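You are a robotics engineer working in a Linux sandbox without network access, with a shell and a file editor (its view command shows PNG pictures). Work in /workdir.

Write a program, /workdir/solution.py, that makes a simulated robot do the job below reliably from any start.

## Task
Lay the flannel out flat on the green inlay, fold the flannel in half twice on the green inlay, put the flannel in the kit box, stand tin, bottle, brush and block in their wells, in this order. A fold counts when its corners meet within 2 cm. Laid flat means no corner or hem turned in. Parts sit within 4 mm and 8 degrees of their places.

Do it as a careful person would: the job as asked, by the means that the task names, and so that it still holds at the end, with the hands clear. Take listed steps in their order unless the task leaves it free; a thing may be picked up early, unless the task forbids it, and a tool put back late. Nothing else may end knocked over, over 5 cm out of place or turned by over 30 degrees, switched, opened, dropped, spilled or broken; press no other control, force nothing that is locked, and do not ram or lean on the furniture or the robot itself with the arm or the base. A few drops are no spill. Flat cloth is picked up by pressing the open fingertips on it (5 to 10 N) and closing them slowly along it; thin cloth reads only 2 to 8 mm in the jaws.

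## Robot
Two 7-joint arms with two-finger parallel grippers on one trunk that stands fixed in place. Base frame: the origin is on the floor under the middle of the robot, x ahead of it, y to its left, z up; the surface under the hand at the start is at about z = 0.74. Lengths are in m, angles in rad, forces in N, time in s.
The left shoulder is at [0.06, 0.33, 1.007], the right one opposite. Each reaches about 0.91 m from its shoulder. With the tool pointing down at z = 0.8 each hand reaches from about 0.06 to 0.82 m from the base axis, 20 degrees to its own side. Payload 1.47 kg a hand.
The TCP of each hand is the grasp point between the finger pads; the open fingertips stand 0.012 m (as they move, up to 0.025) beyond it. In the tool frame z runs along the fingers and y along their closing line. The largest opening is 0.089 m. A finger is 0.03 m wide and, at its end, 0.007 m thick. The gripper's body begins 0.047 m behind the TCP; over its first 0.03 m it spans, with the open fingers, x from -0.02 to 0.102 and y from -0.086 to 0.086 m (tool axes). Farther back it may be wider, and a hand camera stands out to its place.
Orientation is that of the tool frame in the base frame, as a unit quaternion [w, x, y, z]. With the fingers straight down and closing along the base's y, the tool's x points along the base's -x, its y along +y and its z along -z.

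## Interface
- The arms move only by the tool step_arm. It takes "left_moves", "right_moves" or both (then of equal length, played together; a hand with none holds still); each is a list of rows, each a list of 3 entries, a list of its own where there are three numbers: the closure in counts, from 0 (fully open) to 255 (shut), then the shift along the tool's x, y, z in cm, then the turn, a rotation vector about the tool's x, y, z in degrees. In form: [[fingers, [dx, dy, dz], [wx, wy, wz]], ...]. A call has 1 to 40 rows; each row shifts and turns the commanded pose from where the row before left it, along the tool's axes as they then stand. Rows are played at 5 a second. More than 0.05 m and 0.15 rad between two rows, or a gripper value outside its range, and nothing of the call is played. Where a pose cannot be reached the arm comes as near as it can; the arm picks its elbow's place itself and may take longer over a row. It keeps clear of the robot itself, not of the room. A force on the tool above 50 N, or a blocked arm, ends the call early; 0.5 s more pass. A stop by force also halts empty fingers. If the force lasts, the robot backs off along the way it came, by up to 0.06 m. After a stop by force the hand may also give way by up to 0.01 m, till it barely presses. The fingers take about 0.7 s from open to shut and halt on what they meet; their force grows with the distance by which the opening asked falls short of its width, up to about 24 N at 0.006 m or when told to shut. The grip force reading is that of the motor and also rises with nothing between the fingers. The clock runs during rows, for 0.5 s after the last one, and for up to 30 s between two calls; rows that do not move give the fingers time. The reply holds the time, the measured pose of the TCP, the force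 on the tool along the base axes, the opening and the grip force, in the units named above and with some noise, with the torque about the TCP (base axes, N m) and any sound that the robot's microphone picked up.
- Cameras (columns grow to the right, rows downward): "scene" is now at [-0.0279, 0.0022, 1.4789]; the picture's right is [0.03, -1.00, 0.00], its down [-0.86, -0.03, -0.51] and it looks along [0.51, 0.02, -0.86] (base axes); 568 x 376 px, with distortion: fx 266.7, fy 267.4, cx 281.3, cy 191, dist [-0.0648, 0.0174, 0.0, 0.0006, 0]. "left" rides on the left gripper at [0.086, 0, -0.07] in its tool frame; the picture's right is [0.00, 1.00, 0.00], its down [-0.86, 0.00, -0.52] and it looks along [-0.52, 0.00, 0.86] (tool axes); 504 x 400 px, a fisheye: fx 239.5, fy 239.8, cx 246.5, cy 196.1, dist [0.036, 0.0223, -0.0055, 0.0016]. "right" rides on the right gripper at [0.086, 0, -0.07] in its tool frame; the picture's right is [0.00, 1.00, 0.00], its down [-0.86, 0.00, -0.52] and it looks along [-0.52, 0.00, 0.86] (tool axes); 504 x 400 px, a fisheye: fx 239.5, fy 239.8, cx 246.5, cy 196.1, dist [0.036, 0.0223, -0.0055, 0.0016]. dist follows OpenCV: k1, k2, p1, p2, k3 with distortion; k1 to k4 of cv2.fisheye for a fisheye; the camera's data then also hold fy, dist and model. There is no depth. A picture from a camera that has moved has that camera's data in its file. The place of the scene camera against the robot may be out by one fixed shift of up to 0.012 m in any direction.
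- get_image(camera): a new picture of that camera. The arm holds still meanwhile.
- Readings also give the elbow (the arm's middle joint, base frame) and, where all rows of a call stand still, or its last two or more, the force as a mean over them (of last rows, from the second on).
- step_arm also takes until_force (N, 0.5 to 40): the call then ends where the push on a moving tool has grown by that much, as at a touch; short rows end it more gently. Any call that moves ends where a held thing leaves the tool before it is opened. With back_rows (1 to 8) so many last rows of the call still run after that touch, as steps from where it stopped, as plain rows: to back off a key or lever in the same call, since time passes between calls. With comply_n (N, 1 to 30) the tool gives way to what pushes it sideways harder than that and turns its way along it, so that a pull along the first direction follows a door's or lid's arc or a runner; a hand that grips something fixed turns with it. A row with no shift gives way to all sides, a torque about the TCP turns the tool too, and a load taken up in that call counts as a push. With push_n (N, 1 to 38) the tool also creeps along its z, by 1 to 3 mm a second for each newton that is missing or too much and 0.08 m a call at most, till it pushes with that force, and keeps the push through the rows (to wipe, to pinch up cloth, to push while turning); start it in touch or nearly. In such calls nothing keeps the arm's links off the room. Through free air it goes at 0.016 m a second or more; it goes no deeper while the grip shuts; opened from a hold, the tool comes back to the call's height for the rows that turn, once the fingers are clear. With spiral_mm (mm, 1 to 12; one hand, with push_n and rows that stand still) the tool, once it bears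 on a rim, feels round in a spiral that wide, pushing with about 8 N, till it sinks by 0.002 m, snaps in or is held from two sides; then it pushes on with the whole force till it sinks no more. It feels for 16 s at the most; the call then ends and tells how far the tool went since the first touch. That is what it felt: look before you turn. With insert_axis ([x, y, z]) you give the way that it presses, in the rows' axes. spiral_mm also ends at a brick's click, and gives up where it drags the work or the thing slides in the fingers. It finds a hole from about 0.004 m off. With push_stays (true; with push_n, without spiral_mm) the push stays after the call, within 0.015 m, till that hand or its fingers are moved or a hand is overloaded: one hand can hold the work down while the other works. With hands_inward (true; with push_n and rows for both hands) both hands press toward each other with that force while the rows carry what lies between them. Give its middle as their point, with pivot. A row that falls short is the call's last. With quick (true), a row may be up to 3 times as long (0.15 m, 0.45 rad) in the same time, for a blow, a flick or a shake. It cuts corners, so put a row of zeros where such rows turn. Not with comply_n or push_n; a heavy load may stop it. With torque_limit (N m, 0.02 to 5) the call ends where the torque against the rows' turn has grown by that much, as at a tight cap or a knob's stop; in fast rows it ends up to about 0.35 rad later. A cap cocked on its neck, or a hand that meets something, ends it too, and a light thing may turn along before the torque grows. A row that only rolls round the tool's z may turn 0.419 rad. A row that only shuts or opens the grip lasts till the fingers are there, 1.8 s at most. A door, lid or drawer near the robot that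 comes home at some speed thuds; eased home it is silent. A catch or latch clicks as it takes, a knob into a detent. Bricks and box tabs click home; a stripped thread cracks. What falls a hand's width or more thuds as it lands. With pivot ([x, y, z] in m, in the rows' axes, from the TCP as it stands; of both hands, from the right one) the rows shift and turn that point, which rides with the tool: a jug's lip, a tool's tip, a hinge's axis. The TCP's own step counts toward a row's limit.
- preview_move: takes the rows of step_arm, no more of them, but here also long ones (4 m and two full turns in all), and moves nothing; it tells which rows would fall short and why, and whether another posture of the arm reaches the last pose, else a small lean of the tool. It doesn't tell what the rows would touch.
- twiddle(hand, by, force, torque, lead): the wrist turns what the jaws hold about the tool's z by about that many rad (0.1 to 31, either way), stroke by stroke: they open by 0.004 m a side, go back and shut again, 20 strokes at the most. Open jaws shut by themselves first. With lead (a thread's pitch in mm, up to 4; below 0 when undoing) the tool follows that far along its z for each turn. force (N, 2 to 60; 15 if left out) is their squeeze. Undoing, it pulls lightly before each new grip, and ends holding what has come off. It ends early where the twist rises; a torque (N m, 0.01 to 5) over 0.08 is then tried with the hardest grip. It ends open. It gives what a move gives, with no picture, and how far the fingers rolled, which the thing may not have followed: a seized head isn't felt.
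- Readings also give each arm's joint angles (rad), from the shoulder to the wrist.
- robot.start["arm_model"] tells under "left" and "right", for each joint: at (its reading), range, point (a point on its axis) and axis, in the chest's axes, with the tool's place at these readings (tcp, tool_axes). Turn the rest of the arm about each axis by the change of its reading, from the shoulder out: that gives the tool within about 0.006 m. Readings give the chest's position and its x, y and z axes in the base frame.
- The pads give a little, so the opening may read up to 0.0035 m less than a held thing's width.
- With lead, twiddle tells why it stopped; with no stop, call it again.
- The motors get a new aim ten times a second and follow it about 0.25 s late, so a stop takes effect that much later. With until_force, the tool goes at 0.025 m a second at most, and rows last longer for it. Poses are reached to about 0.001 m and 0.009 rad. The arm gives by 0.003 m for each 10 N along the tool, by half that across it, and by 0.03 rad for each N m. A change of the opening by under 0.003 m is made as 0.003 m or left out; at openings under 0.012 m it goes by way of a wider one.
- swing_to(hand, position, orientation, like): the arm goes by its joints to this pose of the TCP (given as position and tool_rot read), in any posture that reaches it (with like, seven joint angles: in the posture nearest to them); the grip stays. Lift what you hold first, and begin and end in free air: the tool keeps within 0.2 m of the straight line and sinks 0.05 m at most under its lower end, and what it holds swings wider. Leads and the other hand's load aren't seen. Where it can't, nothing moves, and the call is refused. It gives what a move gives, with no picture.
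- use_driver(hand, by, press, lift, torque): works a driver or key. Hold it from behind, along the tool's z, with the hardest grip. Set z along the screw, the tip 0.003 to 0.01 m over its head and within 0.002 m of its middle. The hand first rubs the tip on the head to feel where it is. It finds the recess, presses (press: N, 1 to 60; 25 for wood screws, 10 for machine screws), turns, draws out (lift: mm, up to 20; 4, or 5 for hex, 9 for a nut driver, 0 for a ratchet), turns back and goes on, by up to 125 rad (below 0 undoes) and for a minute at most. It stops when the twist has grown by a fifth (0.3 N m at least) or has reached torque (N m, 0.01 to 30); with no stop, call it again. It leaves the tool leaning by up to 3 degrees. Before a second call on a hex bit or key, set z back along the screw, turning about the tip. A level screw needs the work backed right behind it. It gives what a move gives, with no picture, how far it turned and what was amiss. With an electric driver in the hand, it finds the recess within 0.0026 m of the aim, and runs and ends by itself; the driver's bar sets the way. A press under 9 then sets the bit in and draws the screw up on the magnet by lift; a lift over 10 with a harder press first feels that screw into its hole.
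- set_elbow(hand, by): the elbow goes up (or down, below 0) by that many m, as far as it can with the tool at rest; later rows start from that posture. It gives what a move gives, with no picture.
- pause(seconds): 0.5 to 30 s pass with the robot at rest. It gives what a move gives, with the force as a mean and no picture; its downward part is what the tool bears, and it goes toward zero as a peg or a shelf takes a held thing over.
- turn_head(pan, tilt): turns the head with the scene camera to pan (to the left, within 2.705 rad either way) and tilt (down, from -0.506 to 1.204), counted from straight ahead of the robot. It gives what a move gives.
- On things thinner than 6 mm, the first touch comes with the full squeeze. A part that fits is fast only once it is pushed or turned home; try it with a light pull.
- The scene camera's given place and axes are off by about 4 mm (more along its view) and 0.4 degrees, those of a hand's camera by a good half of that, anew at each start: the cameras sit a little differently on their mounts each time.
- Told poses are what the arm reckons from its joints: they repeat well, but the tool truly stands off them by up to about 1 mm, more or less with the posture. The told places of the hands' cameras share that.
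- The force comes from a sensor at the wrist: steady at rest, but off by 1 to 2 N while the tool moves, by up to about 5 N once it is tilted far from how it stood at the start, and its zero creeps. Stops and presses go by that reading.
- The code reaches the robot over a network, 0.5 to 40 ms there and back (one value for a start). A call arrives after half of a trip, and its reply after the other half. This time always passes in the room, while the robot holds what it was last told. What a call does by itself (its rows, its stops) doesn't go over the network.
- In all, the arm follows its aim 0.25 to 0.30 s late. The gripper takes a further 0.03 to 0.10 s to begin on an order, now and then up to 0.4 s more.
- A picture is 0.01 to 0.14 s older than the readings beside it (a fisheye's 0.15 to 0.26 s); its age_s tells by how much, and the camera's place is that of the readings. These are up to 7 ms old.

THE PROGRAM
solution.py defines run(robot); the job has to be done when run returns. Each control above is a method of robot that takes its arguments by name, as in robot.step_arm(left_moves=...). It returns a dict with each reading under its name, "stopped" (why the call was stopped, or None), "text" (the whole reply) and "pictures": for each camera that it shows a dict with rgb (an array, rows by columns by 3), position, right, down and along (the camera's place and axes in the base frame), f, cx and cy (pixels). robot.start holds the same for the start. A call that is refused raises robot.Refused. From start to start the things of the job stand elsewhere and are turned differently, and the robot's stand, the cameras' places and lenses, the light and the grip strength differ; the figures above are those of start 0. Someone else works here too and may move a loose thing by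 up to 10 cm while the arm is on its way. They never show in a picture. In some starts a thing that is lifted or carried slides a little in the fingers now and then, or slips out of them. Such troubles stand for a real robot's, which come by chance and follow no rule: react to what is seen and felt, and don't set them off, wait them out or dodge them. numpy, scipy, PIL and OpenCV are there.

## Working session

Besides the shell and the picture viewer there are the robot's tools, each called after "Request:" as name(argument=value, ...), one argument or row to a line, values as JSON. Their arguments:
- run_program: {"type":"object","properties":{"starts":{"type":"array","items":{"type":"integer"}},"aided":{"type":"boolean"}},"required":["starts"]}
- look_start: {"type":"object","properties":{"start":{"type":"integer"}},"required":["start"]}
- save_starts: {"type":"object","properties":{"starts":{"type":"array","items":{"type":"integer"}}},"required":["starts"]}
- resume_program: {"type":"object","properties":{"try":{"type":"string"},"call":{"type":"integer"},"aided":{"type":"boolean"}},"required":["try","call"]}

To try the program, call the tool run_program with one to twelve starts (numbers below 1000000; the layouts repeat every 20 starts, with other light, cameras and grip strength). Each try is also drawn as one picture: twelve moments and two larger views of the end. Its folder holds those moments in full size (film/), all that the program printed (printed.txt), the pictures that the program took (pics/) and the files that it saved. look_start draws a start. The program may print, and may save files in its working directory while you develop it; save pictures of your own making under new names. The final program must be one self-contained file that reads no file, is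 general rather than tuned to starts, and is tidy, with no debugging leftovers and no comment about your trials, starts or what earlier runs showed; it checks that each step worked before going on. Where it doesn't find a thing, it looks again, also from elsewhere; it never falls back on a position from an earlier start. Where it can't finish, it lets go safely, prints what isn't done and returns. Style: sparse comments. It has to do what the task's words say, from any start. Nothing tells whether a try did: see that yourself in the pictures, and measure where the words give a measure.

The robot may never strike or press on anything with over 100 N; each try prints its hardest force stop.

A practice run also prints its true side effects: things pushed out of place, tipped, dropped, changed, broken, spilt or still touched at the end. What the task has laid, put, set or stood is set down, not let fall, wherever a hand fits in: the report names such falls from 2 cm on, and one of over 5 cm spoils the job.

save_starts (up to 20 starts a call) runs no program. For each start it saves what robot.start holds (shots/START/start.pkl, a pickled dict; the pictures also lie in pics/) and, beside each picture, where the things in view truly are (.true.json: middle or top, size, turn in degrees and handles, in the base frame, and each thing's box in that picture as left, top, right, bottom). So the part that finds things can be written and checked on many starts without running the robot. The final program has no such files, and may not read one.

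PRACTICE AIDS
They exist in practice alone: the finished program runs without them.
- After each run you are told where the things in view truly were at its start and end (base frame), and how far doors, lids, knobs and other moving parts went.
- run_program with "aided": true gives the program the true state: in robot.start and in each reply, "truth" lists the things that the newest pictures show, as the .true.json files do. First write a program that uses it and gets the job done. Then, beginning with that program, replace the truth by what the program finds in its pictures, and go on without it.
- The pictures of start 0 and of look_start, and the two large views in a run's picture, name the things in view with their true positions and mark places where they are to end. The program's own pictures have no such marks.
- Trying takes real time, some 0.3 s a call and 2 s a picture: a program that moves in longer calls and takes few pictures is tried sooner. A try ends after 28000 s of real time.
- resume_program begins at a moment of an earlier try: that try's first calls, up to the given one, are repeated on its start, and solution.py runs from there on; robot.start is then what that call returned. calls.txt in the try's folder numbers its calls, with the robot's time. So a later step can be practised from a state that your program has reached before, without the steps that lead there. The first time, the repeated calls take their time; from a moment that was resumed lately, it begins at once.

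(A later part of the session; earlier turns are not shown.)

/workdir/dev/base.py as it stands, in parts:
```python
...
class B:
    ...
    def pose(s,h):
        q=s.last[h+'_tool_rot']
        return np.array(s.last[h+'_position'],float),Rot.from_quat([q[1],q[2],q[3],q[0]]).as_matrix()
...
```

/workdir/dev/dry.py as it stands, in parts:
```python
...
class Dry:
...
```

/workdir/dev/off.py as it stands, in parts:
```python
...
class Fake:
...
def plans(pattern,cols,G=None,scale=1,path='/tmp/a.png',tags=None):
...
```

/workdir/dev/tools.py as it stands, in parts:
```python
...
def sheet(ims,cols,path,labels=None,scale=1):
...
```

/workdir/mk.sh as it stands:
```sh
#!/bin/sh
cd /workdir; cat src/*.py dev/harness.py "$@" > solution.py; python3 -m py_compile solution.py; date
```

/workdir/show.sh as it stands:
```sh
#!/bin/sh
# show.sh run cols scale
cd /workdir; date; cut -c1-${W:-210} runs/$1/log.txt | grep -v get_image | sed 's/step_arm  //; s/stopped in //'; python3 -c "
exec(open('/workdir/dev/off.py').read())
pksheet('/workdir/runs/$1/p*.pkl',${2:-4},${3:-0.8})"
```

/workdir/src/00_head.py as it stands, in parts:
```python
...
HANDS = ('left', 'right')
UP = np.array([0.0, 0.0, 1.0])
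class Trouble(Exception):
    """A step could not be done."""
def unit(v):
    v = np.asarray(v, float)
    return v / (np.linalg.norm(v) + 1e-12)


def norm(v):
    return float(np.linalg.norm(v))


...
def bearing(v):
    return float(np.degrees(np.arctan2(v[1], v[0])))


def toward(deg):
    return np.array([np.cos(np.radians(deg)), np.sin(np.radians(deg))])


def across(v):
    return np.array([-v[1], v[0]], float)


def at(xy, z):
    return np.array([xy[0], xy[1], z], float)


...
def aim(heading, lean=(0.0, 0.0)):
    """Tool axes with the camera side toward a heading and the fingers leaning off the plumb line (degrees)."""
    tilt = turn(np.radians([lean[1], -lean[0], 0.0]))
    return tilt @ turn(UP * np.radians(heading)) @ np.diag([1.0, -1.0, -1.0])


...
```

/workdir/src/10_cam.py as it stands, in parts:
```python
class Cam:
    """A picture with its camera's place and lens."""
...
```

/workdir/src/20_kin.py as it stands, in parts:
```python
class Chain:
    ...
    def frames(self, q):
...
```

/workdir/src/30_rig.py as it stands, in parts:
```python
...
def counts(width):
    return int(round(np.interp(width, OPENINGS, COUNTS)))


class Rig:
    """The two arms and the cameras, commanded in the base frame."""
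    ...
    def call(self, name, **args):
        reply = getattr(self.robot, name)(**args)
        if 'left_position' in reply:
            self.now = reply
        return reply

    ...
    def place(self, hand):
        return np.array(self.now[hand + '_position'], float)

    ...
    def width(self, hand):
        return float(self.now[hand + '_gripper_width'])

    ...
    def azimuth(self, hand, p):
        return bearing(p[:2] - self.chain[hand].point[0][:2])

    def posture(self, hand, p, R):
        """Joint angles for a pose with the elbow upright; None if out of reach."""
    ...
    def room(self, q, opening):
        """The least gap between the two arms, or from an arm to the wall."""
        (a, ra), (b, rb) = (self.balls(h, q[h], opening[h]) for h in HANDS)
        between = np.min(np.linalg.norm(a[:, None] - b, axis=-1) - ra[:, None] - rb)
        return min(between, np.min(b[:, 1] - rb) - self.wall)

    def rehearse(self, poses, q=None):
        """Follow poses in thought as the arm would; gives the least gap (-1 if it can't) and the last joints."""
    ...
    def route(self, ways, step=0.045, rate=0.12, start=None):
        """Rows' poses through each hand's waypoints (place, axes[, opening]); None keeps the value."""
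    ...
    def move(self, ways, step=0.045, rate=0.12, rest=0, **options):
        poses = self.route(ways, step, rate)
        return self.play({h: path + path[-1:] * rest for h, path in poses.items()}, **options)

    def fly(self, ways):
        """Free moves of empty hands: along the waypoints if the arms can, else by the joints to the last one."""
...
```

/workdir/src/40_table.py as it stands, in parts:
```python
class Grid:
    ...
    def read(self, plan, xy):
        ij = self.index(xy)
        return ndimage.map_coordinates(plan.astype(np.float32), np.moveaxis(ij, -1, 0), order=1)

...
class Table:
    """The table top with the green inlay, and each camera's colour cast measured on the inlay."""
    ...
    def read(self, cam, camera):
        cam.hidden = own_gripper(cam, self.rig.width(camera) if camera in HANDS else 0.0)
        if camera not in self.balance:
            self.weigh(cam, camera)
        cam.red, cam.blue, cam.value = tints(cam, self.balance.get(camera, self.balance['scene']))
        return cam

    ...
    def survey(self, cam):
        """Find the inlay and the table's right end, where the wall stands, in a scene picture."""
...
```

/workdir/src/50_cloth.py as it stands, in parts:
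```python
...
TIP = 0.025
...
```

```bash
cd /workdir; cat > dev/e13.py <<'E'
def run(robot):
    rig,t=boot(robot,8); G=t.mid; T=t.z; sg={'left':1,'right':-1}
    def tcp(xy,z,R): return at(xy,T+z)-TIP*R[:,2]-0.015*R[:,0]*np.clip(-R[2,0]*12,-1,1)
    def reach(h,xy,z,hd,lean):
        out=toward(rig.azimuth(h,xy))
        for more in range(0,45,3):
            R=aim(hd,lean+more*out); q=rig.posture(h,tcp(xy,z,R),R)
            if q is not None and q[3]>0.75: break
        return tcp(xy,z,R),R
    def pair(mid,z,ang,span,lean=15,roll=0):
        e=toward(ang); narrow=span<0.2
        return {h:reach(h,mid+sg[h]*e*span/2,z,ang+(90-90*sg[h])*narrow,-sg[h]*e*lean*narrow+roll*across(e)) for h in HANDS}
    def along(L): return {h:[w[h] for w in L] for h in HANDS}
    def go(L,**k):
        g=rig.rehearse(rig.route(along(L)))[0]; log('  gap',g)
        if g<0.002 or rig.move(along(L),**k): raise Trouble('go')
    def pinch(pose,need,F=10,W=0.04):
        todo=list(HANDS)
        for n in range(3):
            rig.move({h:[(pose[h][0]+UP*0.035,pose[h][1],W),(pose[h][0],None)] for h in todo},step=0.03)
            rig.call('step_arm',push_n=F,**{h+'_moves':[[counts(w),[0,0,0],[0,0,0]] for w in [W]*2+list(np.linspace(W,0.0135,4)[1:])+[0,0]] for h in todo})
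            for h in todo: rig.opening[h]=0.0
            corners()
            rig.move({h:[(pose[h][0]+UP*0.045,pose[h][1])] for h in todo},rest=3)
            log('PINCH',{h:rig.width(h) for h in todo}); snap(rig,'right','pinched'); corners()
            todo=[h for h in todo if rig.width(h)<need[h]]
            if not todo or n==2: return
            rig.move({h:[pose[h]] for h in todo},step=0.012)
            rig.call('step_arm',push_n=6,**{h+'_moves':[[counts(w),[0,0,0],[0,0,0]] for w in [0.0]+list(np.linspace(0.014,W+0.004,4))+[W+0.004]] for h in todo})
            for h in todo: rig.opening[h]=W+0.004
    def clear():
        rig.fly({'right':[(at([G[0]-0.1,G[1]-0.33],T+0.24),aim(-45),0.04)],'left':[(at([G[0]-0.1,G[1]+0.2],T+0.24),aim(45),0.04)]})
    def view(tag):
        clear(); rig.fly({'left':[(at(G+[-0.12,0],T+0.22),aim(0,(13,0)),0.04)]}); snap(rig,'left',tag); C=corners()[:,:2]; clear(); return C
    def arrive(pose):
        for h in ('right','left'): rig.fly({h:[(pose[h][0]+UP*0.08,pose[h][1],0.04)]})
    LAY=[(0.0,0.15),(0.10,0.115),(0.17,0.07),(0.215,0.033),(0.24,0.008)]
    snap(rig,'left','x'); C=corners()[:,:2]; clear()
    a,b=(C[0]+C[1])/2,(C[2]+C[3])/2; ang=bearing(a-b); S=norm(a-b)-0.026; mid=(a+b)/2+[0,0.002]
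    arrive(pair(mid,0.003,ang,S)); pinch(pair(mid,0.003,ang,S),{'right':0.0012,'left':0.0012},8)
    m0=np.array([G[0]-0.06,G[1]+0.12]); v=toward(-90)
    go([pair(mid,0.10,ang,S),pair(m0-v*0.01,0.175,0,S)],step=0.03); snap(rig,'left','hang'); corners()
    go([pair(m0+v*u,z,0,S,roll=r) for (u,z),r in zip(LAY,(0,0,10,20,30))],step=0.025)
    rig.move({h:[(None,None,0.02),(rig.place(h)+at(v*0.02,0.03),None),(rig.place(h)+at(v*0.02,0.08),None)] for h in HANDS})
    C=view('f1')
    if DRY: C=np.array([[.615,.235],[.615,.235],[.305,.235],[.305,.235]])
    a,b=(C[0]+C[1])/2,(C[2]+C[3])/2; e=unit(a-b); d=-across(e); m=(a+b)/2+d*min(0,*[(c-(a+b)/2)@d for c in [(C[0]+C[3])/2,(C[1]+C[2])/2]])
    S=0.142; mid=m+d*(0.004+S/2)-e*0.002; ang=bearing(-d)
    arrive(pair(mid,0.003,ang,S)); pinch(pair(mid,0.003,ang,S),{'left':0.0026,'right':0.0012})
    m0=np.array([G[0]-0.21,G[1]-0.05]); v=toward(0)
    go([pair(mid,0.09,ang,S),pair(m0-v*0.01,0.175,90,S)],step=0.03); snap(rig,'left','hang'); corners()
    go([pair(m0+v*u,z,90,S) for u,z in LAY],step=0.025); snap(rig,'left','laid'); corners()
    m1=m0+v*0.24
    rig.move({h:[(None,None,0.02),(None,None),(rig.place(h)+UP*0.07,None)] for h in HANDS}); snap(rig,'right','free'); corners()
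    rig.call('pause',seconds=2); snap(rig,'left','free'); corners()
    pinch(pair(m1+v*0.002,0.003,90,S),{'left':0.0026,'right':0.0012},F=6,W=0.03)
    B=np.array([0.423,-0.146]); A=93; w=toward(A-90)
    go([pair(m1-v*0.05,0.12,90,S),pair(m1-v*0.12,0.20,90,S)],step=0.03); snap(rig,'left','hang'); corners()
    go([pair(B-w*0.13,0.20,A,S)],step=0.03); snap(rig,'scene','carried'); corners()
    go([pair(B+w*u,z,A,S) for u,z in [(-0.13,0.15),(-0.05,0.12),(0.0,0.075),(0.04,0.035),(0.07,0.012)]],step=0.02); snap(rig,'left','inbox'); corners()
    rig.move({h:[(None,None,0.02),(None,None),(rig.place(h)+UP*0.08,None)] for h in HANDS}); snap(rig,'left','free'); corners()
    clear()
    rig.fly({'right':[(at(B+[-0.05,0],T+0.2),aim(0))]}); snap(rig,'right','end'); corners()
DRY=False
E
cat > /tmp/d.py <<'E'
import sys
exec(open('/workdir/dev/dry.py').read())
def log(*a): print(*a)
def snap(*a): pass
def corners(say=True): return np.array([[0.616, 0.056, 0.741], [0.589, 0.368, 0.741], [0.289, 0.351, 0.749], [0.31, 0.047, 0.743]])
def boot(robot,n):
    rig=Rig(robot); t=Table(rig); t.survey(t.read(Cam(robot.start['pictures']['scene']),'scene')); return rig,t
exec(open(sys.argv[1]).read()); DRY=True
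r=Dry(8); run(r); print(r.t,r.worst,r.short,r.swings)
E
python3 /tmp/d.py dev/e13.py
```

```text
PINCH {'left': 0.0036, 'right': 0.0036}
  gap 0.0007206842919044096Traceback (most recent call last):
  File "/tmp/d.py", line 9, in <module>
    r=Dry(8); run(r); print(r.t,r.worst,r.short,r.swings)
              ~~~^^^
  File "<string>", line 42, in run
  File "<string>", line 16, in go
Trouble: go
```

```bash
cd /workdir; cat > /tmp/k2.py <<'E'
exec(open('/workdir/dev/off.py').read())
rig=Rig(Fake(8)); T=0.74; sg={'left':1,'right':-1}
def tcp(xy,z,R): return at(xy,T+z)-TIP*R[:,2]-0.015*R[:,0]*np.clip(-R[2,0]*12,-1,1)
def reach(h,xy,z,hd,lean):
    out=toward(rig.azimuth(h,xy))
    for more in range(0,45,3):
        R=aim(hd,lean+more*out); q=rig.posture(h,tcp(xy,z,R),R)
        if q is not None and q[3]>0.75: break
    return tcp(xy,z,R),R
def pair(mid,z,ang,span,lean,hr):
    e=toward(ang)
    return {h:reach(h,mid+sg[h]*e*span/2,z,ang+(hr if h=='right' else 0),-sg[h]*e*lean) for h in HANDS}
def gap(P):
    q={h:rig.posture(h,*P[h]) for h in HANDS}
    if any(v is None for v in q.values()): return -1
    return rig.room(q,{h:0.04 for h in HANDS})
for lean,hr in ((0,0),(0,180),(10,0),(10,180)):
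  print('lean',lean,hr)
  for mid in [(0.41,-0.05),(0.41,0.1),(0.41,0.2),(0.41,0.32),(0.46,0.2),(0.46,0.32),(0.51,0.0),(0.51,0.17),(0.51,0.27),(0.56,0.1),(0.56,0.2),(0.56,0.32)]:
    print(mid,' '.join('%4d/%4d'%tuple(max(-99,1000*gap(pair(np.array(mid),z,a,0.28,lean,hr))) for z in (0.003,0.17)) for a in (-10,0,10,20,30)))
E
python3 /tmp/k2.py
```

```text
lean 0 0
(0.41, -0.05)   57/  41   65/  54   77/  68   93/  87   94/  94
(0.41, 0.1)   57/  13   67/  36   70/  51   77/  62   88/  76
(0.41, 0.2)   49/   0   68/  12   71/  32   72/  51   77/  58
(0.41, 0.32)   52/   0   63/  -2   67/   2   75/  16   73/  35
(0.46, 0.2)   47/ -10   55/   3   66/  23   67/  48   73/  56
(0.46, 0.32)   53/  -3   51/  -7   55/  -3   64/  12   68/  33
(0.51, 0.0)   27/   1   51/  34   60/  51   74/  67   91/  85
(0.51, 0.17)   30/ -21   41/  -2   59/  22   62/  47   70/  57
(0.51, 0.27)   34/ -20   36/ -18   46/  -2   61/  19   64/  46
(0.56, 0.1)    5/ -31   26/  -2   51/  29   59/  49   72/  64
(0.56, 0.2)   10/ -41   20/ -22   38/   2   55/  32   62/  50
(0.56, 0.32)   26/ -17   30/ -14   28/   0   37/  14   56/  31
lean 0 180
(0.41, -0.05)   57/  41   65/  54   77/  68   93/  87  107/ 107
(0.41, 0.1)   57/  13   67/  36   70/  51   77/  62   88/  76
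(0.41, 0.2)   49/   0   68/  12   71/  32   72/  51   77/  58
(0.41, 0.32)   52/   0   63/  -2   67/   2   75/  16   73/  35
(0.46, 0.2)   47/ -10   55/   3   66/  23   67/  48   73/  56
(0.46, 0.32)   53/  -3   51/  -7   55/  -3   64/  12   68/  33
(0.51, 0.0)   27/   1   51/  34   60/  51   74/  67   91/  85
(0.51, 0.17)   30/ -21   41/  -2   59/  22   62/  47   70/  57
(0.51, 0.27)   34/ -20   36/ -18   46/  -2   61/  19   64/  46
(0.56, 0.1)    5/ -31   26/  -2   51/  29   59/  49   72/  64
(0.56, 0.2)   10/ -41   20/ -22   38/   2   55/  32   62/  50
(0.56, 0.32)   26/ -17   30/ -14   28/   0   37/  14   56/  31
lean 10 0
(0.41, -0.05)   73/  46  107/  94  107/ 107  107/ 107  107/ 107
(0.41, 0.1)   64/  -7   91/  31  107/  73  107/ 107  107/ 107
(0.41, 0.2)   63/ -35   77/ -10   98/  22  107/  60  107/ 100
(0.41, 0.32)   72/ -38   69/ -39   75/ -28   88/  -4  107/  27
(0.46, 0.2)   36/ -52   51/ -26   75/   9  105/  50  107/  93
(0.46, 0.32)   46/ -55   44/ -53   51/ -39   68/ -11   92/  24
(0.51, 0.0)   20/  21   53/  64  103/ 101  107/ 107  107/ 107
(0.51, 0.17)    3/ -62   25/ -30   57/  11   95/  56  107/ 102
(0.51, 0.27)   12/ -69   16/ -62   33/ -34   61/   4   94/  47
(0.56, 0.1)  -20/ -31    0/  12   48/  48   97/  86  107/ 107
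(0.56, 0.2)  -35/ -58  -14/ -43   19/  -8   61/  34  105/  80
(0.56, 0.32)  -21/ -98  -23/ -82  -10/ -58   17/ -24   54/  17
lean 10 180
(0.41, -0.05)   73/  46  118/  94  137/ 128  149/ 142  163/ 160
(0.41, 0.1)   64/  -7   91/  31  123/  73  140/ 116  147/ 134
(0.41, 0.2)   63/ -35   77/ -10   98/  22  124/  60  142/ 100
(0.41, 0.32)   72/ -38   69/ -39   75/ -28   88/  -4  108/  27
(0.46, 0.2)   36/ -52   51/ -26   75/   9  105/  50  137/  93
(0.46, 0.32)   46/ -55   44/ -53   51/ -39   68/ -11   92/  24
(0.51, 0.0)   20/  21   53/  64  103/ 101  133/ 126  147/ 141
(0.51, 0.17)    3/ -62   25/ -30   57/  11   95/  56  133/ 102
(0.51, 0.27)   12/ -69   16/ -62   33/ -34   61/   4   94/  47
(0.56, 0.1)  -20/ -31    0/  12   48/  48   97/  86  132/ 124
(0.56, 0.2)  -35/ -58  -14/ -43   19/  -8   61/  34  105/  80
(0.56, 0.32)  -21/ -98  -23/ -82  -10/ -58   17/ -24   54/  17
```

```bash
cd /workdir; python3 - <<'E'
s=open('dev/e13.py').read()
s=s.replace("""a,b=(C[0]+C[1])/2,(C[2]+C[3])/2; ang=bearing(a-b); S=norm(a-b)-0.026; mid=(a+b)/2+[0,0.002]""","""a,b=(C[1]+C[2])/2,(C[0]+C[3])/2; ang=bearing(a-b); S=norm(a-b)-0.026; mid=(a+b)/2+[-0.002,0]""")
s=s.replace("""m0=np.array([G[0]-0.06,G[1]+0.12]); v=toward(-90)
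    go([pair(mid,0.10,ang,S),pair(m0-v*0.01,0.175,0,S)],step=0.03)""","""v=toward(-65); m0=G+[-0.04,0]-v*0.16
    go([pair(mid,0.10,ang,S)]+[pair(mid+(m0-mid)*u,0.175,ang+(25-ang)*u,S) for u in np.linspace(0,1,7)],step=0.03,rate=0.08)""")
s=s.replace("pair(m0+v*u,z,0,S,roll=r)","pair(m0+v*u,z,25,S,roll=r)")
s=s.replace("if DRY: C=np.array([[.615,.235],[.615,.235],[.305,.235],[.305,.235]])","if DRY: C=np.array([G+[-0.04,0]-v*0.075+toward(25)*k*0.155 for k in (-1,1,1,-1)])")
s=s.replace("a,b=(C[0]+C[1])/2,(C[2]+C[3])/2; e=unit(a-b); d=-across(e); m=(a+b)/2+d*min(0,*[(c-(a+b)/2)@d for c in [(C[0]+C[3])/2,(C[1]+C[2])/2]])",
 "a,b=(C[1]+C[2])/2,(C[0]+C[3])/2; e=unit(a-b); d=-across(e); m=(a+b)/2+d*min(0,*[(c-(a+b)/2)@d for c in [(C[0]+C[1])/2,(C[3]+C[2])/2]])")
s=s.replace("go([pair(mid,0.09,ang,S),pair(m0-v*0.01,0.175,90,S)],step=0.03)","go([pair(mid,0.09,ang,S),pair(mid,0.17,ang,S),pair(m0-v*0.01,0.175,90,S)],step=0.03)")
open('dev/e13.py','w').write(s)
E
python3 /tmp/d.py dev/e13.py
```

```text
PINCH {'left': 0.0036, 'right': 0.0036}
  gap 0.017879560988384988
  gap 0.026271856092722243
  DRY short left [0.666 0.162 0.825] 25.0 [ 0.4   1.23  0.05  0.53 -0.39  1.78  0.86]
PINCH {'left': 0.0036, 'right': 0.0036}
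  gap 0.04433135281570803
  gap 0.048455548300580104
PINCH {'left': 0.0036, 'right': 0.0036}
  gap 0.04845746496261179
  gap 0.001903147679137962Traceback (most recent call last):
  File "/tmp/d.py", line 9, in <module>
    r=Dry(8); run(r); print(r.t,r.worst,r.short,r.swings)
              ~~~^^^
  File "<string>", line 59, in run
  File "<string>", line 16, in go
Trouble: go
```

```bash
cd /workdir; sed -i 's/zip(LAY,(0,0,10,20,30))/zip(LAY,(0,0,5,10,15))/' dev/e13.py; sed -i "s/g=rig.rehearse(rig.route(along(L)))\[0\]; log('  gap',g)/g,q=rig.rehearse(rig.route(along(L))); log('  gap',g,*[np.round(x,2) for x in (q or {}).values()])/" dev/e13.py; python3 /tmp/d.py dev/e13.py
```

```text
PINCH {'left': 0.0036, 'right': 0.0036}
  gap 0.017879560988384988 [-0.27  0.12  0.11  1.98 -0.01  1.04  0.29] [ 1.12  0.74  0.16  1.07 -0.11  1.34  0.82]
  gap 0.026271856092722243 [ 0.22  0.86  0.13  1.33 -0.32  1.16  0.9 ] [0.55 0.44 0.26 2.13 0.28 0.51 0.1 ]
PINCH {'left': 0.0036, 'right': 0.0036}
  gap 0.04432806460261415 [ 0.04 -0.77  0.17  2.76  0.42  1.13  1.56] [ 0.75 -0.05  0.23  2.24  0.23  0.75  2.4 ]
  gap 0.04845505470862828 [-0.01  0.43  0.16  2.1   0.34  0.6   1.43] [0.56 0.75 0.12 1.58 0.21 0.66 2.05]
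PINCH {'left': 0.0036, 'right': 0.0036}
  gap 0.048457314400159726 [-0.01 -0.28  0.15  2.35  0.35  1.06  1.54] [0.64 0.19 0.14 1.86 0.2  0.91 2.24]
  gap -0.02564872334516488 [ 0.23 -0.17  0.77  2.24  0.34  0.82  2.42] [ 0.4  -0.84 -0.14  2.74  0.17  1.17  1.77]Traceback (most recent call last):
  File "/tmp/d.py", line 9, in <module>
    r=Dry(8); run(r); print(r.t,r.worst,r.short,r.swings)
              ~~~^^^
  File "<string>", line 59, in run
  File "<string>", line 16, in go
Trouble: go
```

```bash
cd /workdir; python3 - <<'E'
s=open('dev/e13.py').read()
s=s.replace("""        for more in range(0,45,3):
            R=aim(hd,lean+more*out); q=rig.posture(h,tcp(xy,z,R),R)
            if q is not None and q[3]>0.75: break""","""        for more in sorted(range(-30,45,3),key=abs):
            R=aim(hd,lean+more*out); q=rig.posture(h,tcp(xy,z,R),R)
            if q is not None and q[3]>0.75 and rig.chain[h].frames(q)[2][3][1]>rig.wall+0.135: break""")
open('dev/e13.py','w').write(s)
E
python3 /tmp/d.py dev/e13.py
```

```text
PINCH {'left': 0.0036, 'right': 0.0036}
  gap 0.017879560988384988 [-0.27  0.12  0.11  1.98 -0.01  1.04  0.29] [ 1.12  0.74  0.16  1.07 -0.11  1.34  0.82]
  gap 0.026271856092722243 [ 0.22  0.86  0.13  1.33 -0.32  1.16  0.9 ] [0.55 0.44 0.26 2.13 0.28 0.51 0.1 ]
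PINCH {'left': 0.0036, 'right': 0.0036}
  gap 0.04432806460261415 [ 0.04 -0.77  0.17  2.76  0.42  1.13  1.56] [ 0.75 -0.05  0.23  2.24  0.23  0.75  2.4 ]
  gap 0.04845505470862828 [-0.01  0.43  0.16  2.1   0.34  0.6   1.43] [0.56 0.75 0.12 1.58 0.21 0.66 2.05]
PINCH {'left': 0.0036, 'right': 0.0036}
  gap 0.048457314400159726 [-0.01 -0.28  0.15  2.35  0.35  1.06  1.54] [0.64 0.19 0.14 1.86 0.2  0.91 2.24]
  gap 0.01158941896889465 [ 0.23 -0.17  0.77  2.24  0.34  0.82  2.42] [ 0.4  -0.49 -0.11  2.48  0.17  1.39  1.78]
  gap 0.010547620205355268 [ 0.23  0.64  0.52  1.91 -0.21  0.5   2.43] [ 0.45  0.28 -0.24  2.31  0.6   0.6   1.23]
64.50000000000028 0.017944256634949265 0 2
```

```bash
cd /workdir; ./mk.sh dev/e13.py
```

```text
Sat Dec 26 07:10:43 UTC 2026
```

Request:
resume_program(
  try="008_start8",
  call=56,
  aided=true,
)

```text
start 8: the program ran to its end; ended at 223 s after 57 calls; force stops 0; side effects: none; picture: runs/017_start8/film.png
truly, at the start (base frame, m): flannel middle [0.505, 0.189, 0.755], its own corners [[0.61, 0.185, 0.741], [0.507, 0.177, 0.741], [0.357, 0.114, 0.741], [0.549, 0.271, 0.741]], 30% lying open; green inlay top [0.52, 0.2, 0.74], turned -90.0 degrees; kit box top [0.423, -0.146, 0.746], turned -177.0 degrees; kit box middle [0.425, -0.179, 0.755], turned -177.0 degrees; polish tin middle [0.626, -0.235, 0.763], turned 130.0 degrees; cleaner bottle middle [0.721, -0.258, 0.751], turned -88.0 degrees; round brush middle [0.633, -0.134, 0.773], turned -20.0 degrees; buffing block middle [0.63, -0.048, 0.776], turned 11.0 degrees; small goods board middle [0.644, -0.16, 0.743], turned -88.0 degrees
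truly, at the end (base frame, m): flannel middle [0.425, -0.175, 0.755], its own corners [[0.333, -0.236, 0.782], [0.32, -0.237, 0.774], [0.335, -0.1, 0.751], [0.396, -0.052, 0.747]], 31% lying open; green inlay top [0.52, 0.2, 0.74], turned -90.0 degrees; kit box top [0.423, -0.146, 0.746], turned -177.0 degrees; kit box middle [0.425, -0.179, 0.755], turned -177.0 degrees; polish tin middle [0.626, -0.235, 0.763], turned 130.0 degrees; cleaner bottle middle [0.721, -0.258, 0.751], turned -88.0 degrees; round brush middle [0.633, -0.134, 0.773], turned -20.0 degrees; buffing block middle [0.63, -0.048, 0.776], turned 11.0 degrees; small goods board middle [0.644, -0.16, 0.743], turned -88.0 degrees; purple t-shirt middle [0.513, 0.78, 0.772], its own corners (two of the hem, then the upper outer ends) [[0.434, 0.775, 0.741], [0.506, 0.784, 0.741], [0.562, 0.681, 0.741], [0.458, 0.856, 0.741]], the middle of its top edge [0.597, 0.757, 0.745], 20% lying open
```

```bash
cd /workdir; W=160 ./show.sh 017_start8 5 0.7 | grep -v '^#.*w0.04.*/0.[01]$' | grep -v SHORT
```

```text
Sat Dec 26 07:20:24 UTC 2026
   TRUE cloth [[0.616, 0.056, 0.741], [0.589, 0.368, 0.741], [0.289, 0.351, 0.749], [0.31, 0.047, 0.743]] 0.96 0.75 {}
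# 6 t=125.0 (26)   l [0.4395, 0.3467, 0.7661] F[-1.2, 0.2, 6.4] w0.002/27.7 r [0.4609, 0.0662, 0.7658] F[-1.4, -0.5, 9.8] w0.0024/6.3
   TRUE cloth [[0.604, 0.056, 0.741], [0.576, 0.369, 0.741], [0.302, 0.357, 0.749], [0.325, 0.044, 0.743]] 0.89 0.76 {}
# 7 t=126.6 (7)   l [0.4363, 0.346, 0.8094] F[0.0, -0.3, -0.4] w0.002/28.0 r [0.4588, 0.0629, 0.8076] F[0.1, 0.0, -0.1] w0.0024/5.9
PINCH {'left': 0.002, 'right': 0.0024}
   TRUE cloth [[0.59, 0.057, 0.741], [0.56, 0.366, 0.741], [0.314, 0.353, 0.749], [0.334, 0.045, 0.743]] 0.8 0.797 {}
  gap 0.0157 [-0.11, 0.11, -0.06, 1.98, 0.01, 1.04, 0.27] [0.99, 0.76, 0.38, 1.06, -0.27, 1.36, 0.9]
# 9 t=131.9 (21)   l [0.5511, 0.4098, 0.9403] F[0.0, -0.1, -0.4] w0.002/27.9 r [0.2954, 0.2897, 0.9392] F[0.2, -0.2, -0.1] w0.0024/6.1
   TRUE cloth [[0.28, 0.277, 0.773], [0.565, 0.407, 0.776], [0.568, 0.42, 0.775], [0.28, 0.302, 0.774]] 0.09 0.928 {}
  gap 0.0238 [0.3, 0.85, 0.0, 1.33, -0.22, 1.14, 0.85] [0.33, 0.48, 0.48, 2.13, 0.07, 0.49, 0.25]
# 11 t=136.5 (21)   l [0.6535, 0.1855, 0.7709] F[-0.7, -0.2, -0.5] w0.002/27.9 r [0.3985, 0.0664, 0.7725] F[0.2, 0.0, 0.3] w0.0024/6.3
# 12 t=138.4 (5)   l [0.6617, 0.1678, 0.8518] F[-0.5, -0.3, -0.4] w0.0208/0.1 r [0.4073, 0.0474, 0.8529] F[0.1, -0.2, 0.2] w0.0204/0.0
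   TRUE cloth [[0.317, 0.187, 0.741], [0.601, 0.324, 0.742], [0.608, 0.324, 0.749], [0.325, 0.192, 0.744]] 0.5 0.752 {}
# 20 t=156.1 (39)   l [0.4706, 0.2431, 0.7695] F[2.3, 0.0, 9.7] w0.01/26.5 r [0.5204, 0.1374, 0.7686] F[-0.7, -0.6, 12.0] w0.0036/5.1
   TRUE cloth [[0.336, 0.192, 0.741], [0.592, 0.316, 0.743], [0.599, 0.316, 0.749], [0.346, 0.197, 0.744]] 0.45 0.768 {}
# 21 t=157.7 (9)   l [0.463, 0.2455, 0.8098] F[1.1, -0.9, 0.0] w0.0092/24.2 r [0.5176, 0.1298, 0.8065] F[-0.2, 1.0, -0.2] w0.0036/5.4
PINCH {'left': 0.0092, 'right': 0.0036}
   TRUE cloth [[0.335, 0.194, 0.741], [0.579, 0.31, 0.743], [0.583, 0.309, 0.749], [0.348, 0.208, 0.744]] 0.43 0.798 {}
  gap 0.0442 [0.19, -0.76, 0.04, 2.77, 0.32, 1.09, 1.65] [0.44, -0.06, 0.54, 2.24, 0.26, 0.75, 2.39]
# 23 t=161.7 (24)   l [0.311, 0.2172, 0.9441] F[0.7, 0.3, 0.3] w0.0092/24.4 r [0.3103, 0.092, 0.943] F[0.0, 0.2, -0.1] w0.0036/5.3
   TRUE cloth [[0.335, 0.14, 0.741], [0.361, 0.133, 0.741], [0.326, 0.23, 0.778], [0.307, 0.236, 0.791]] 0.11 0.933 {}
  gap 0.0485 [0.15, 0.42, -0.0, 2.1, 0.45, 0.63, 1.35] [0.4, 0.78, 0.3, 1.58, 0.01, 0.65, 2.17]
# 25 t=165.7 (28)   l [0.56, 0.2165, 0.7764] F[0.9, 0.4, -0.2] w0.0092/23.8 r [0.5599, 0.0917, 0.7766] F[-0.1, 0.5, 0.4] w0.0036/5.1
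   TRUE cloth [[0.37, 0.103, 0.751], [0.421, 0.122, 0.742], [0.434, 0.238, 0.741], [0.434, 0.238, 0.751]] 0.29 0.767 {}
# 27 t=167.4 (6)   l [0.5601, 0.2165, 0.847] F[0.7, 0.3, 0.0] w0.0204/0.1 r [0.5602, 0.0919, 0.8466] F[0.1, 0.2, 0.1] w0.0204/0.1
   TRUE cloth [[0.37, 0.103, 0.751], [0.421, 0.122, 0.742], [0.433, 0.238, 0.741], [0.433, 0.237, 0.751]] 0.32 0.767 {}
# 29 pause  t=170.0 (2)  
   TRUE cloth [[0.37, 0.103, 0.751], [0.421, 0.122, 0.742], [0.433, 0.238, 0.741], [0.433, 0.237, 0.751]] 0.32 0.767 {}
# 31 t=171.4 (4)   l [0.5619, 0.217, 0.7707] F[0.9, 0.3, 0.3] w0.0304/0.0 r [0.5625, 0.0914, 0.7712] F[0.0, -0.3, 0.5] w0.0308/0.0
# 32 t=178.8 (39)   l [0.5634, 0.2152, 0.7694] F[1.6, -0.2, 6.0] w0.0044/4.2 r [0.5626, 0.0942, 0.7686] F[-0.4, 0.2, 5.5] w0.0076/12.6
   TRUE cloth [[0.382, 0.1, 0.751], [0.431, 0.122, 0.742], [0.443, 0.24, 0.741], [0.446, 0.241, 0.748]] 0.29 0.765 {}
# 33 t=180.3 (12)   l [0.5605, 0.217, 0.8112] F[1.0, -0.4, 0.1] w0.0016/28.0 r [0.562, 0.0899, 0.8113] F[0.1, 0.6, -0.2] w0.0028/27.5
PINCH {'left': 0.0016, 'right': 0.0028}
   TRUE cloth [[0.395, 0.095, 0.751], [0.445, 0.115, 0.742], [0.45, 0.232, 0.741], [0.456, 0.234, 0.747]] 0.27 0.808 {}
# 35 t=181.8 (9)   l [0.5626, 0.2154, 0.7721] F[0.5, -3.2, 2.2] w0.0016/28.5
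# 36 t=183.7 (12)   l [0.5635, 0.2162, 0.7688] F[1.0, 1.6, 6.1] w0.0344/0.5
# 37 t=185.1 (8)   l [0.5618, 0.2165, 0.7691] F[0.4, 0.7, 5.3] w0.0292/0.1
# 38 t=192.5 (42)   l [0.5622, 0.216, 0.7692] F[-0.7, 0.8, 7.7] w0.004/3.5
   TRUE cloth [[0.398, 0.098, 0.751], [0.45, 0.115, 0.742], [0.464, 0.234, 0.741], [0.463, 0.234, 0.747]] 0.26 0.808 {}
# 39 t=194.0 (11)   l [0.5599, 0.2166, 0.8123] F[0.8, 0.2, 0.1] w0.0016/28.1
PINCH {'left': 0.0016}
   TRUE cloth [[0.399, 0.098, 0.751], [0.45, 0.115, 0.742], [0.462, 0.233, 0.741], [0.462, 0.236, 0.746]] 0.26 0.808 {}
# 41 t=195.6 (11)   l [0.5624, 0.2174, 0.7711] F[0.7, 0.2, 0.3] w0.0016/27.6
# 42 t=198.2 (16)   l [0.5633, 0.2163, 0.7681] F[0.6, 1.1, 6.9] w0.0348/0.7
# 43 t=199.5 (9)   l [0.5618, 0.2166, 0.7695] F[0.4, 0.3, 2.8] w0.0296/0.3
# 44 t=206.5 (42)   l [0.5616, 0.2158, 0.7693] F[-0.2, 0.7, 6.2] w0.002/2.0
   TRUE cloth [[0.401, 0.106, 0.751], [0.454, 0.119, 0.742], [0.475, 0.238, 0.741], [0.474, 0.241, 0.746]] 0.26 0.808 {}
# 45 t=208.1 (12)   l [0.561, 0.2175, 0.8133] F[0.9, 0.4, 0.1] w0.0016/1.7
PINCH {'left': 0.0016}
   TRUE cloth [[0.401, 0.106, 0.751], [0.454, 0.119, 0.742], [0.473, 0.237, 0.741], [0.473, 0.241, 0.744]] 0.26 0.808 {}
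  gap 0.0485 [0.19, -0.28, -0.03, 2.35, 0.29, 1.04, 1.59] [0.38, 0.21, 0.43, 1.86, 0.12, 0.9, 2.29]
# 47 t=210.5 (16)   l [0.4396, 0.216, 0.9677] F[0.7, 0.1, 0.0] w0.0016/1.7 r [0.4399, 0.0907, 0.9678] F[0.0, 0.1, -0.4] w0.0028/28.1
   TRUE cloth [[0.434, 0.069, 0.761], [0.461, 0.075, 0.769], [0.447, 0.191, 0.78], [0.406, 0.227, 0.847]] 0.12 0.964 {}
  gap 0.0407 [0.45, -0.15, 0.56, 2.24, 0.28, 0.81, 2.46] [0.14, -0.48, 0.11, 2.48, 0.25, 1.42, 1.68]
# 49 t=213.5 (19)   l [0.2888, -0.0892, 0.9677] F[0.7, 0.1, 0.1] w0.0016/1.8 r [0.302, -0.2122, 0.9659] F[0.1, -0.2, -0.3] w0.0028/27.5
   TRUE cloth [[0.278, -0.248, 0.763], [0.301, -0.233, 0.77], [0.294, -0.116, 0.776], [0.254, -0.079, 0.849]] 0.13 0.962 {}
  gap 0.0412 [0.35, 0.6, 0.39, 1.91, -0.04, 0.49, 2.32] [0.17, 0.27, 0.04, 2.32, 0.48, 0.56, 1.31]
# 51 t=217.5 (32)   l [0.4894, -0.0795, 0.7799] F[0.9, 0.1, 0.3] w0.0016/1.8 r [0.4962, -0.2053, 0.7791] F[-0.2, -0.2, 1.1] w0.0028/27.6
   TRUE cloth [[0.336, -0.237, 0.781], [0.324, -0.238, 0.774], [0.337, -0.102, 0.751], [0.397, -0.055, 0.747]] 0.29 0.795 {}
# 53 t=219.3 (10)   l [0.4887, -0.0782, 0.8588] F[1.0, 0.6, -0.4] w0.0208/0.1 r [0.4958, -0.2045, 0.8592] F[0.1, -0.4, 0.0] w0.0208/0.1
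   TRUE cloth [[0.333, -0.236, 0.782], [0.32, -0.237, 0.774], [0.335, -0.1, 0.751], [0.396, -0.052, 0.747]] 0.31 0.792 {}
   TRUE cloth [[0.333, -0.236, 0.782], [0.32, -0.237, 0.774], [0.335, -0.1, 0.751], [0.396, -0.052, 0.747]] 0.31 0.792 {}
```

View /tmp/a.png

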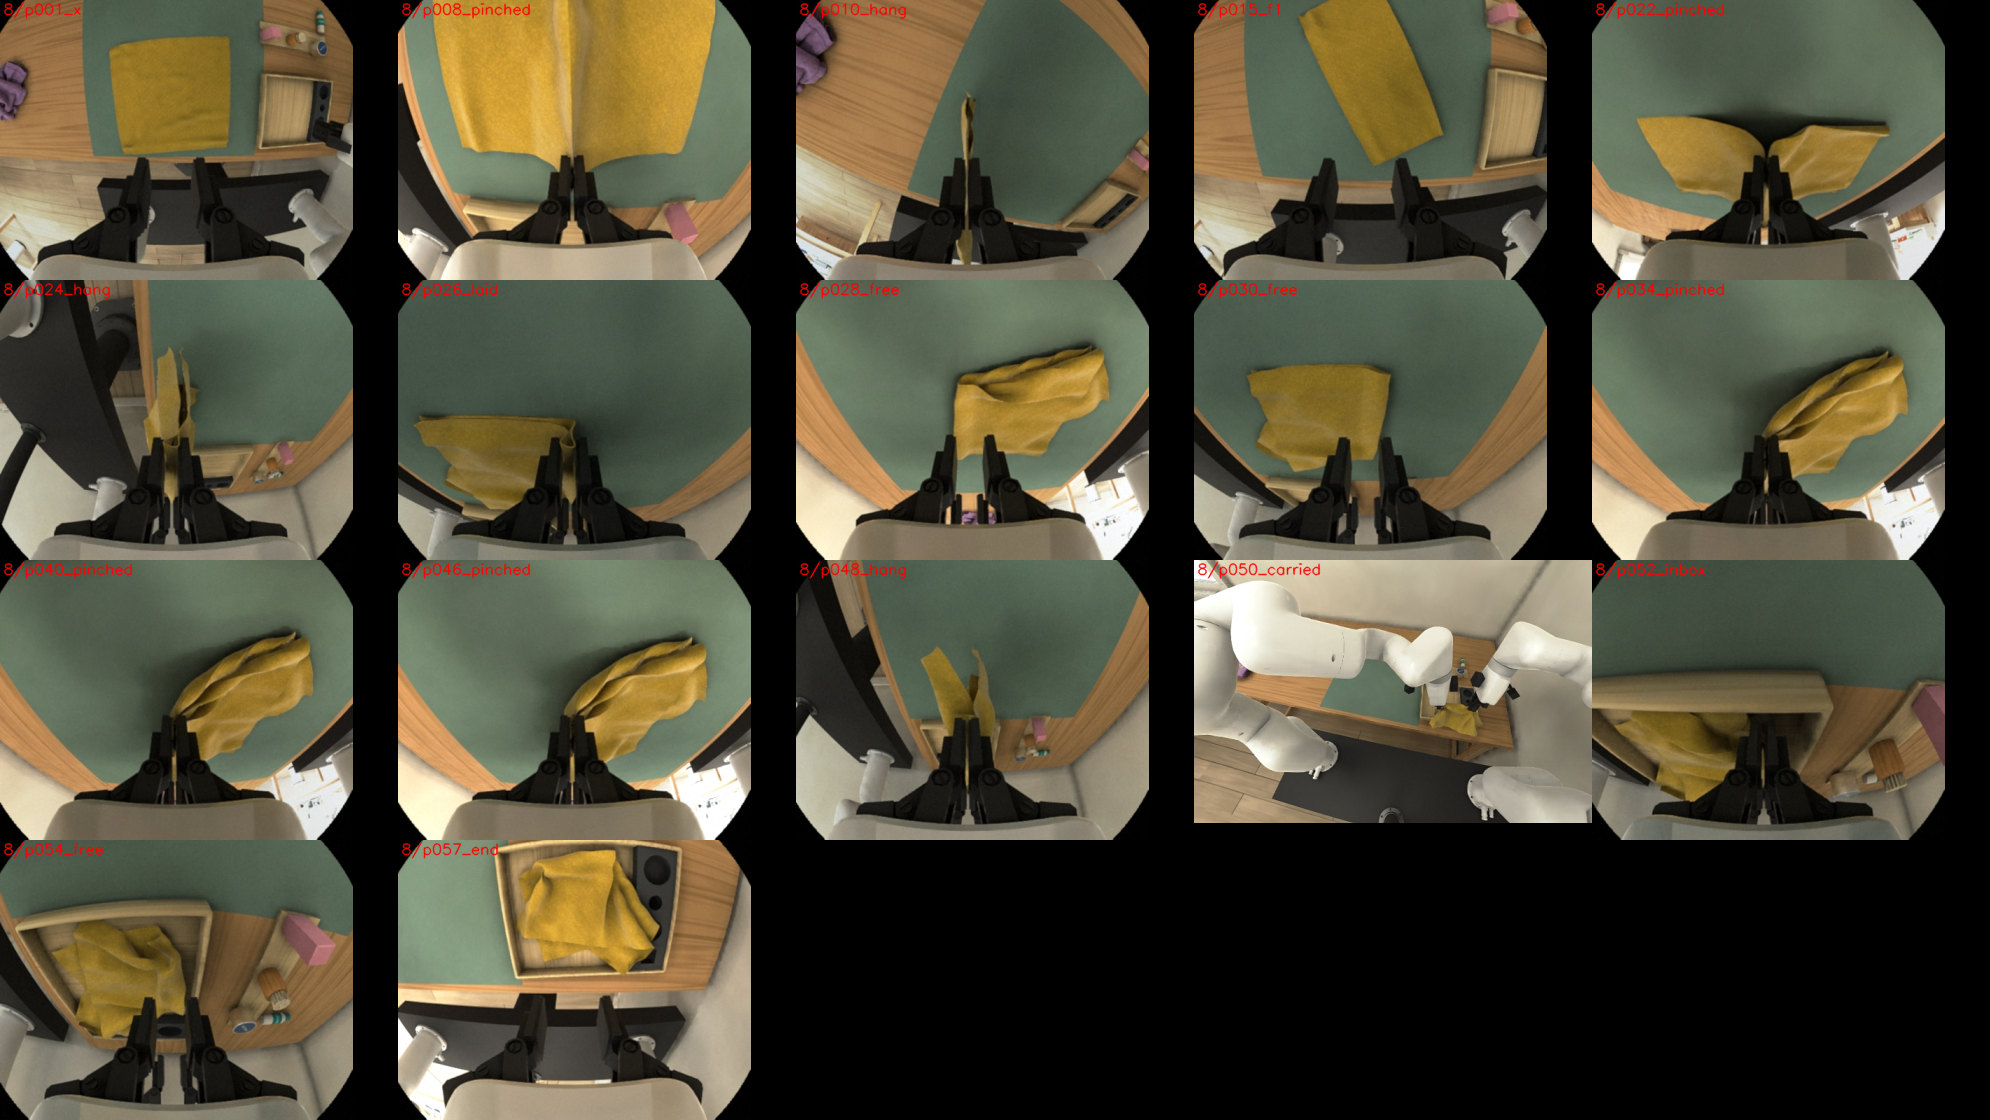

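```bash
cd /workdir
python3 - <<'E'
import glob,re,json,numpy as np
for f in sorted(glob.glob('/workdir/runs/00[5-8]*/log.txt')):
    out=[]
    for l in open(f):
        m=re.match(r'\s+TRUE cloth (\[\[.*\]\]) ([\d.]+) ([\d.]+)',l)
        if m and float(m[2])>0.85:
            C=np.array(json.loads(m[1])); s=[np.linalg.norm(C[i]-C[(i+1)%4]) for i in range(4)]
            out.append('%s sides %s diag %.3f %.3f'%(m[2],np.round(s,3),np.linalg.norm(C[0]-C[2]),np.linalg.norm(C[1]-C[3])))
    print(f.split('/')[-2]); print('\n'.join('   '+o for o in dict.fromkeys(out)))
E
python3 - <<'E'
exec(open('/workdir/dev/off.py').read())
ims,lb=plans('/workdir/runs/006_start*',8,tags=['start','cone','again','laid'])
sheet(ims,8,'/tmp/a.png',lb,0.8)
E
```

```text
005_start1

005_start2

005_start3

005_start7

005_start8

005_start9

006_start0

006_start1
   0.88 sides [0.257 0.31  0.253 0.308] diag 0.407 0.394
006_start2
   0.87 sides [0.261 0.301 0.262 0.304] diag 0.416 0.384
   0.89 sides [0.26  0.307 0.259 0.307] diag 0.414 0.389
006_start3
   0.89 sides [0.309 0.299 0.287 0.262] diag 0.445 0.369
006_start4
   0.93 sides [0.283 0.274 0.292 0.311] diag 0.439 0.378
   0.92 sides [0.261 0.271 0.28  0.286] diag 0.431 0.340
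006_start5

006_start6

006_start7

006_start8
   0.88 sides [0.307 0.256 0.308 0.259] diag 0.412 0.390
006_start9

007_start8
   0.88 sides [0.307 0.256 0.308 0.259] diag 0.412 0.390
   0.87 sides [0.306 0.259 0.266 0.258] diag 0.392 0.378
008_start8
   0.88 sides [0.307 0.256 0.308 0.259] diag 0.412 0.390
   0.93 sides [0.313 0.288 0.299 0.289] diag 0.425 0.416
   0.95 sides [0.313 0.294 0.304 0.306] diag 0.437 0.425
   0.96 sides [0.313 0.301 0.305 0.306] diag 0.440 0.425
   0.95 sides [0.303 0.28  0.312 0.308] diag 0.439 0.411
```

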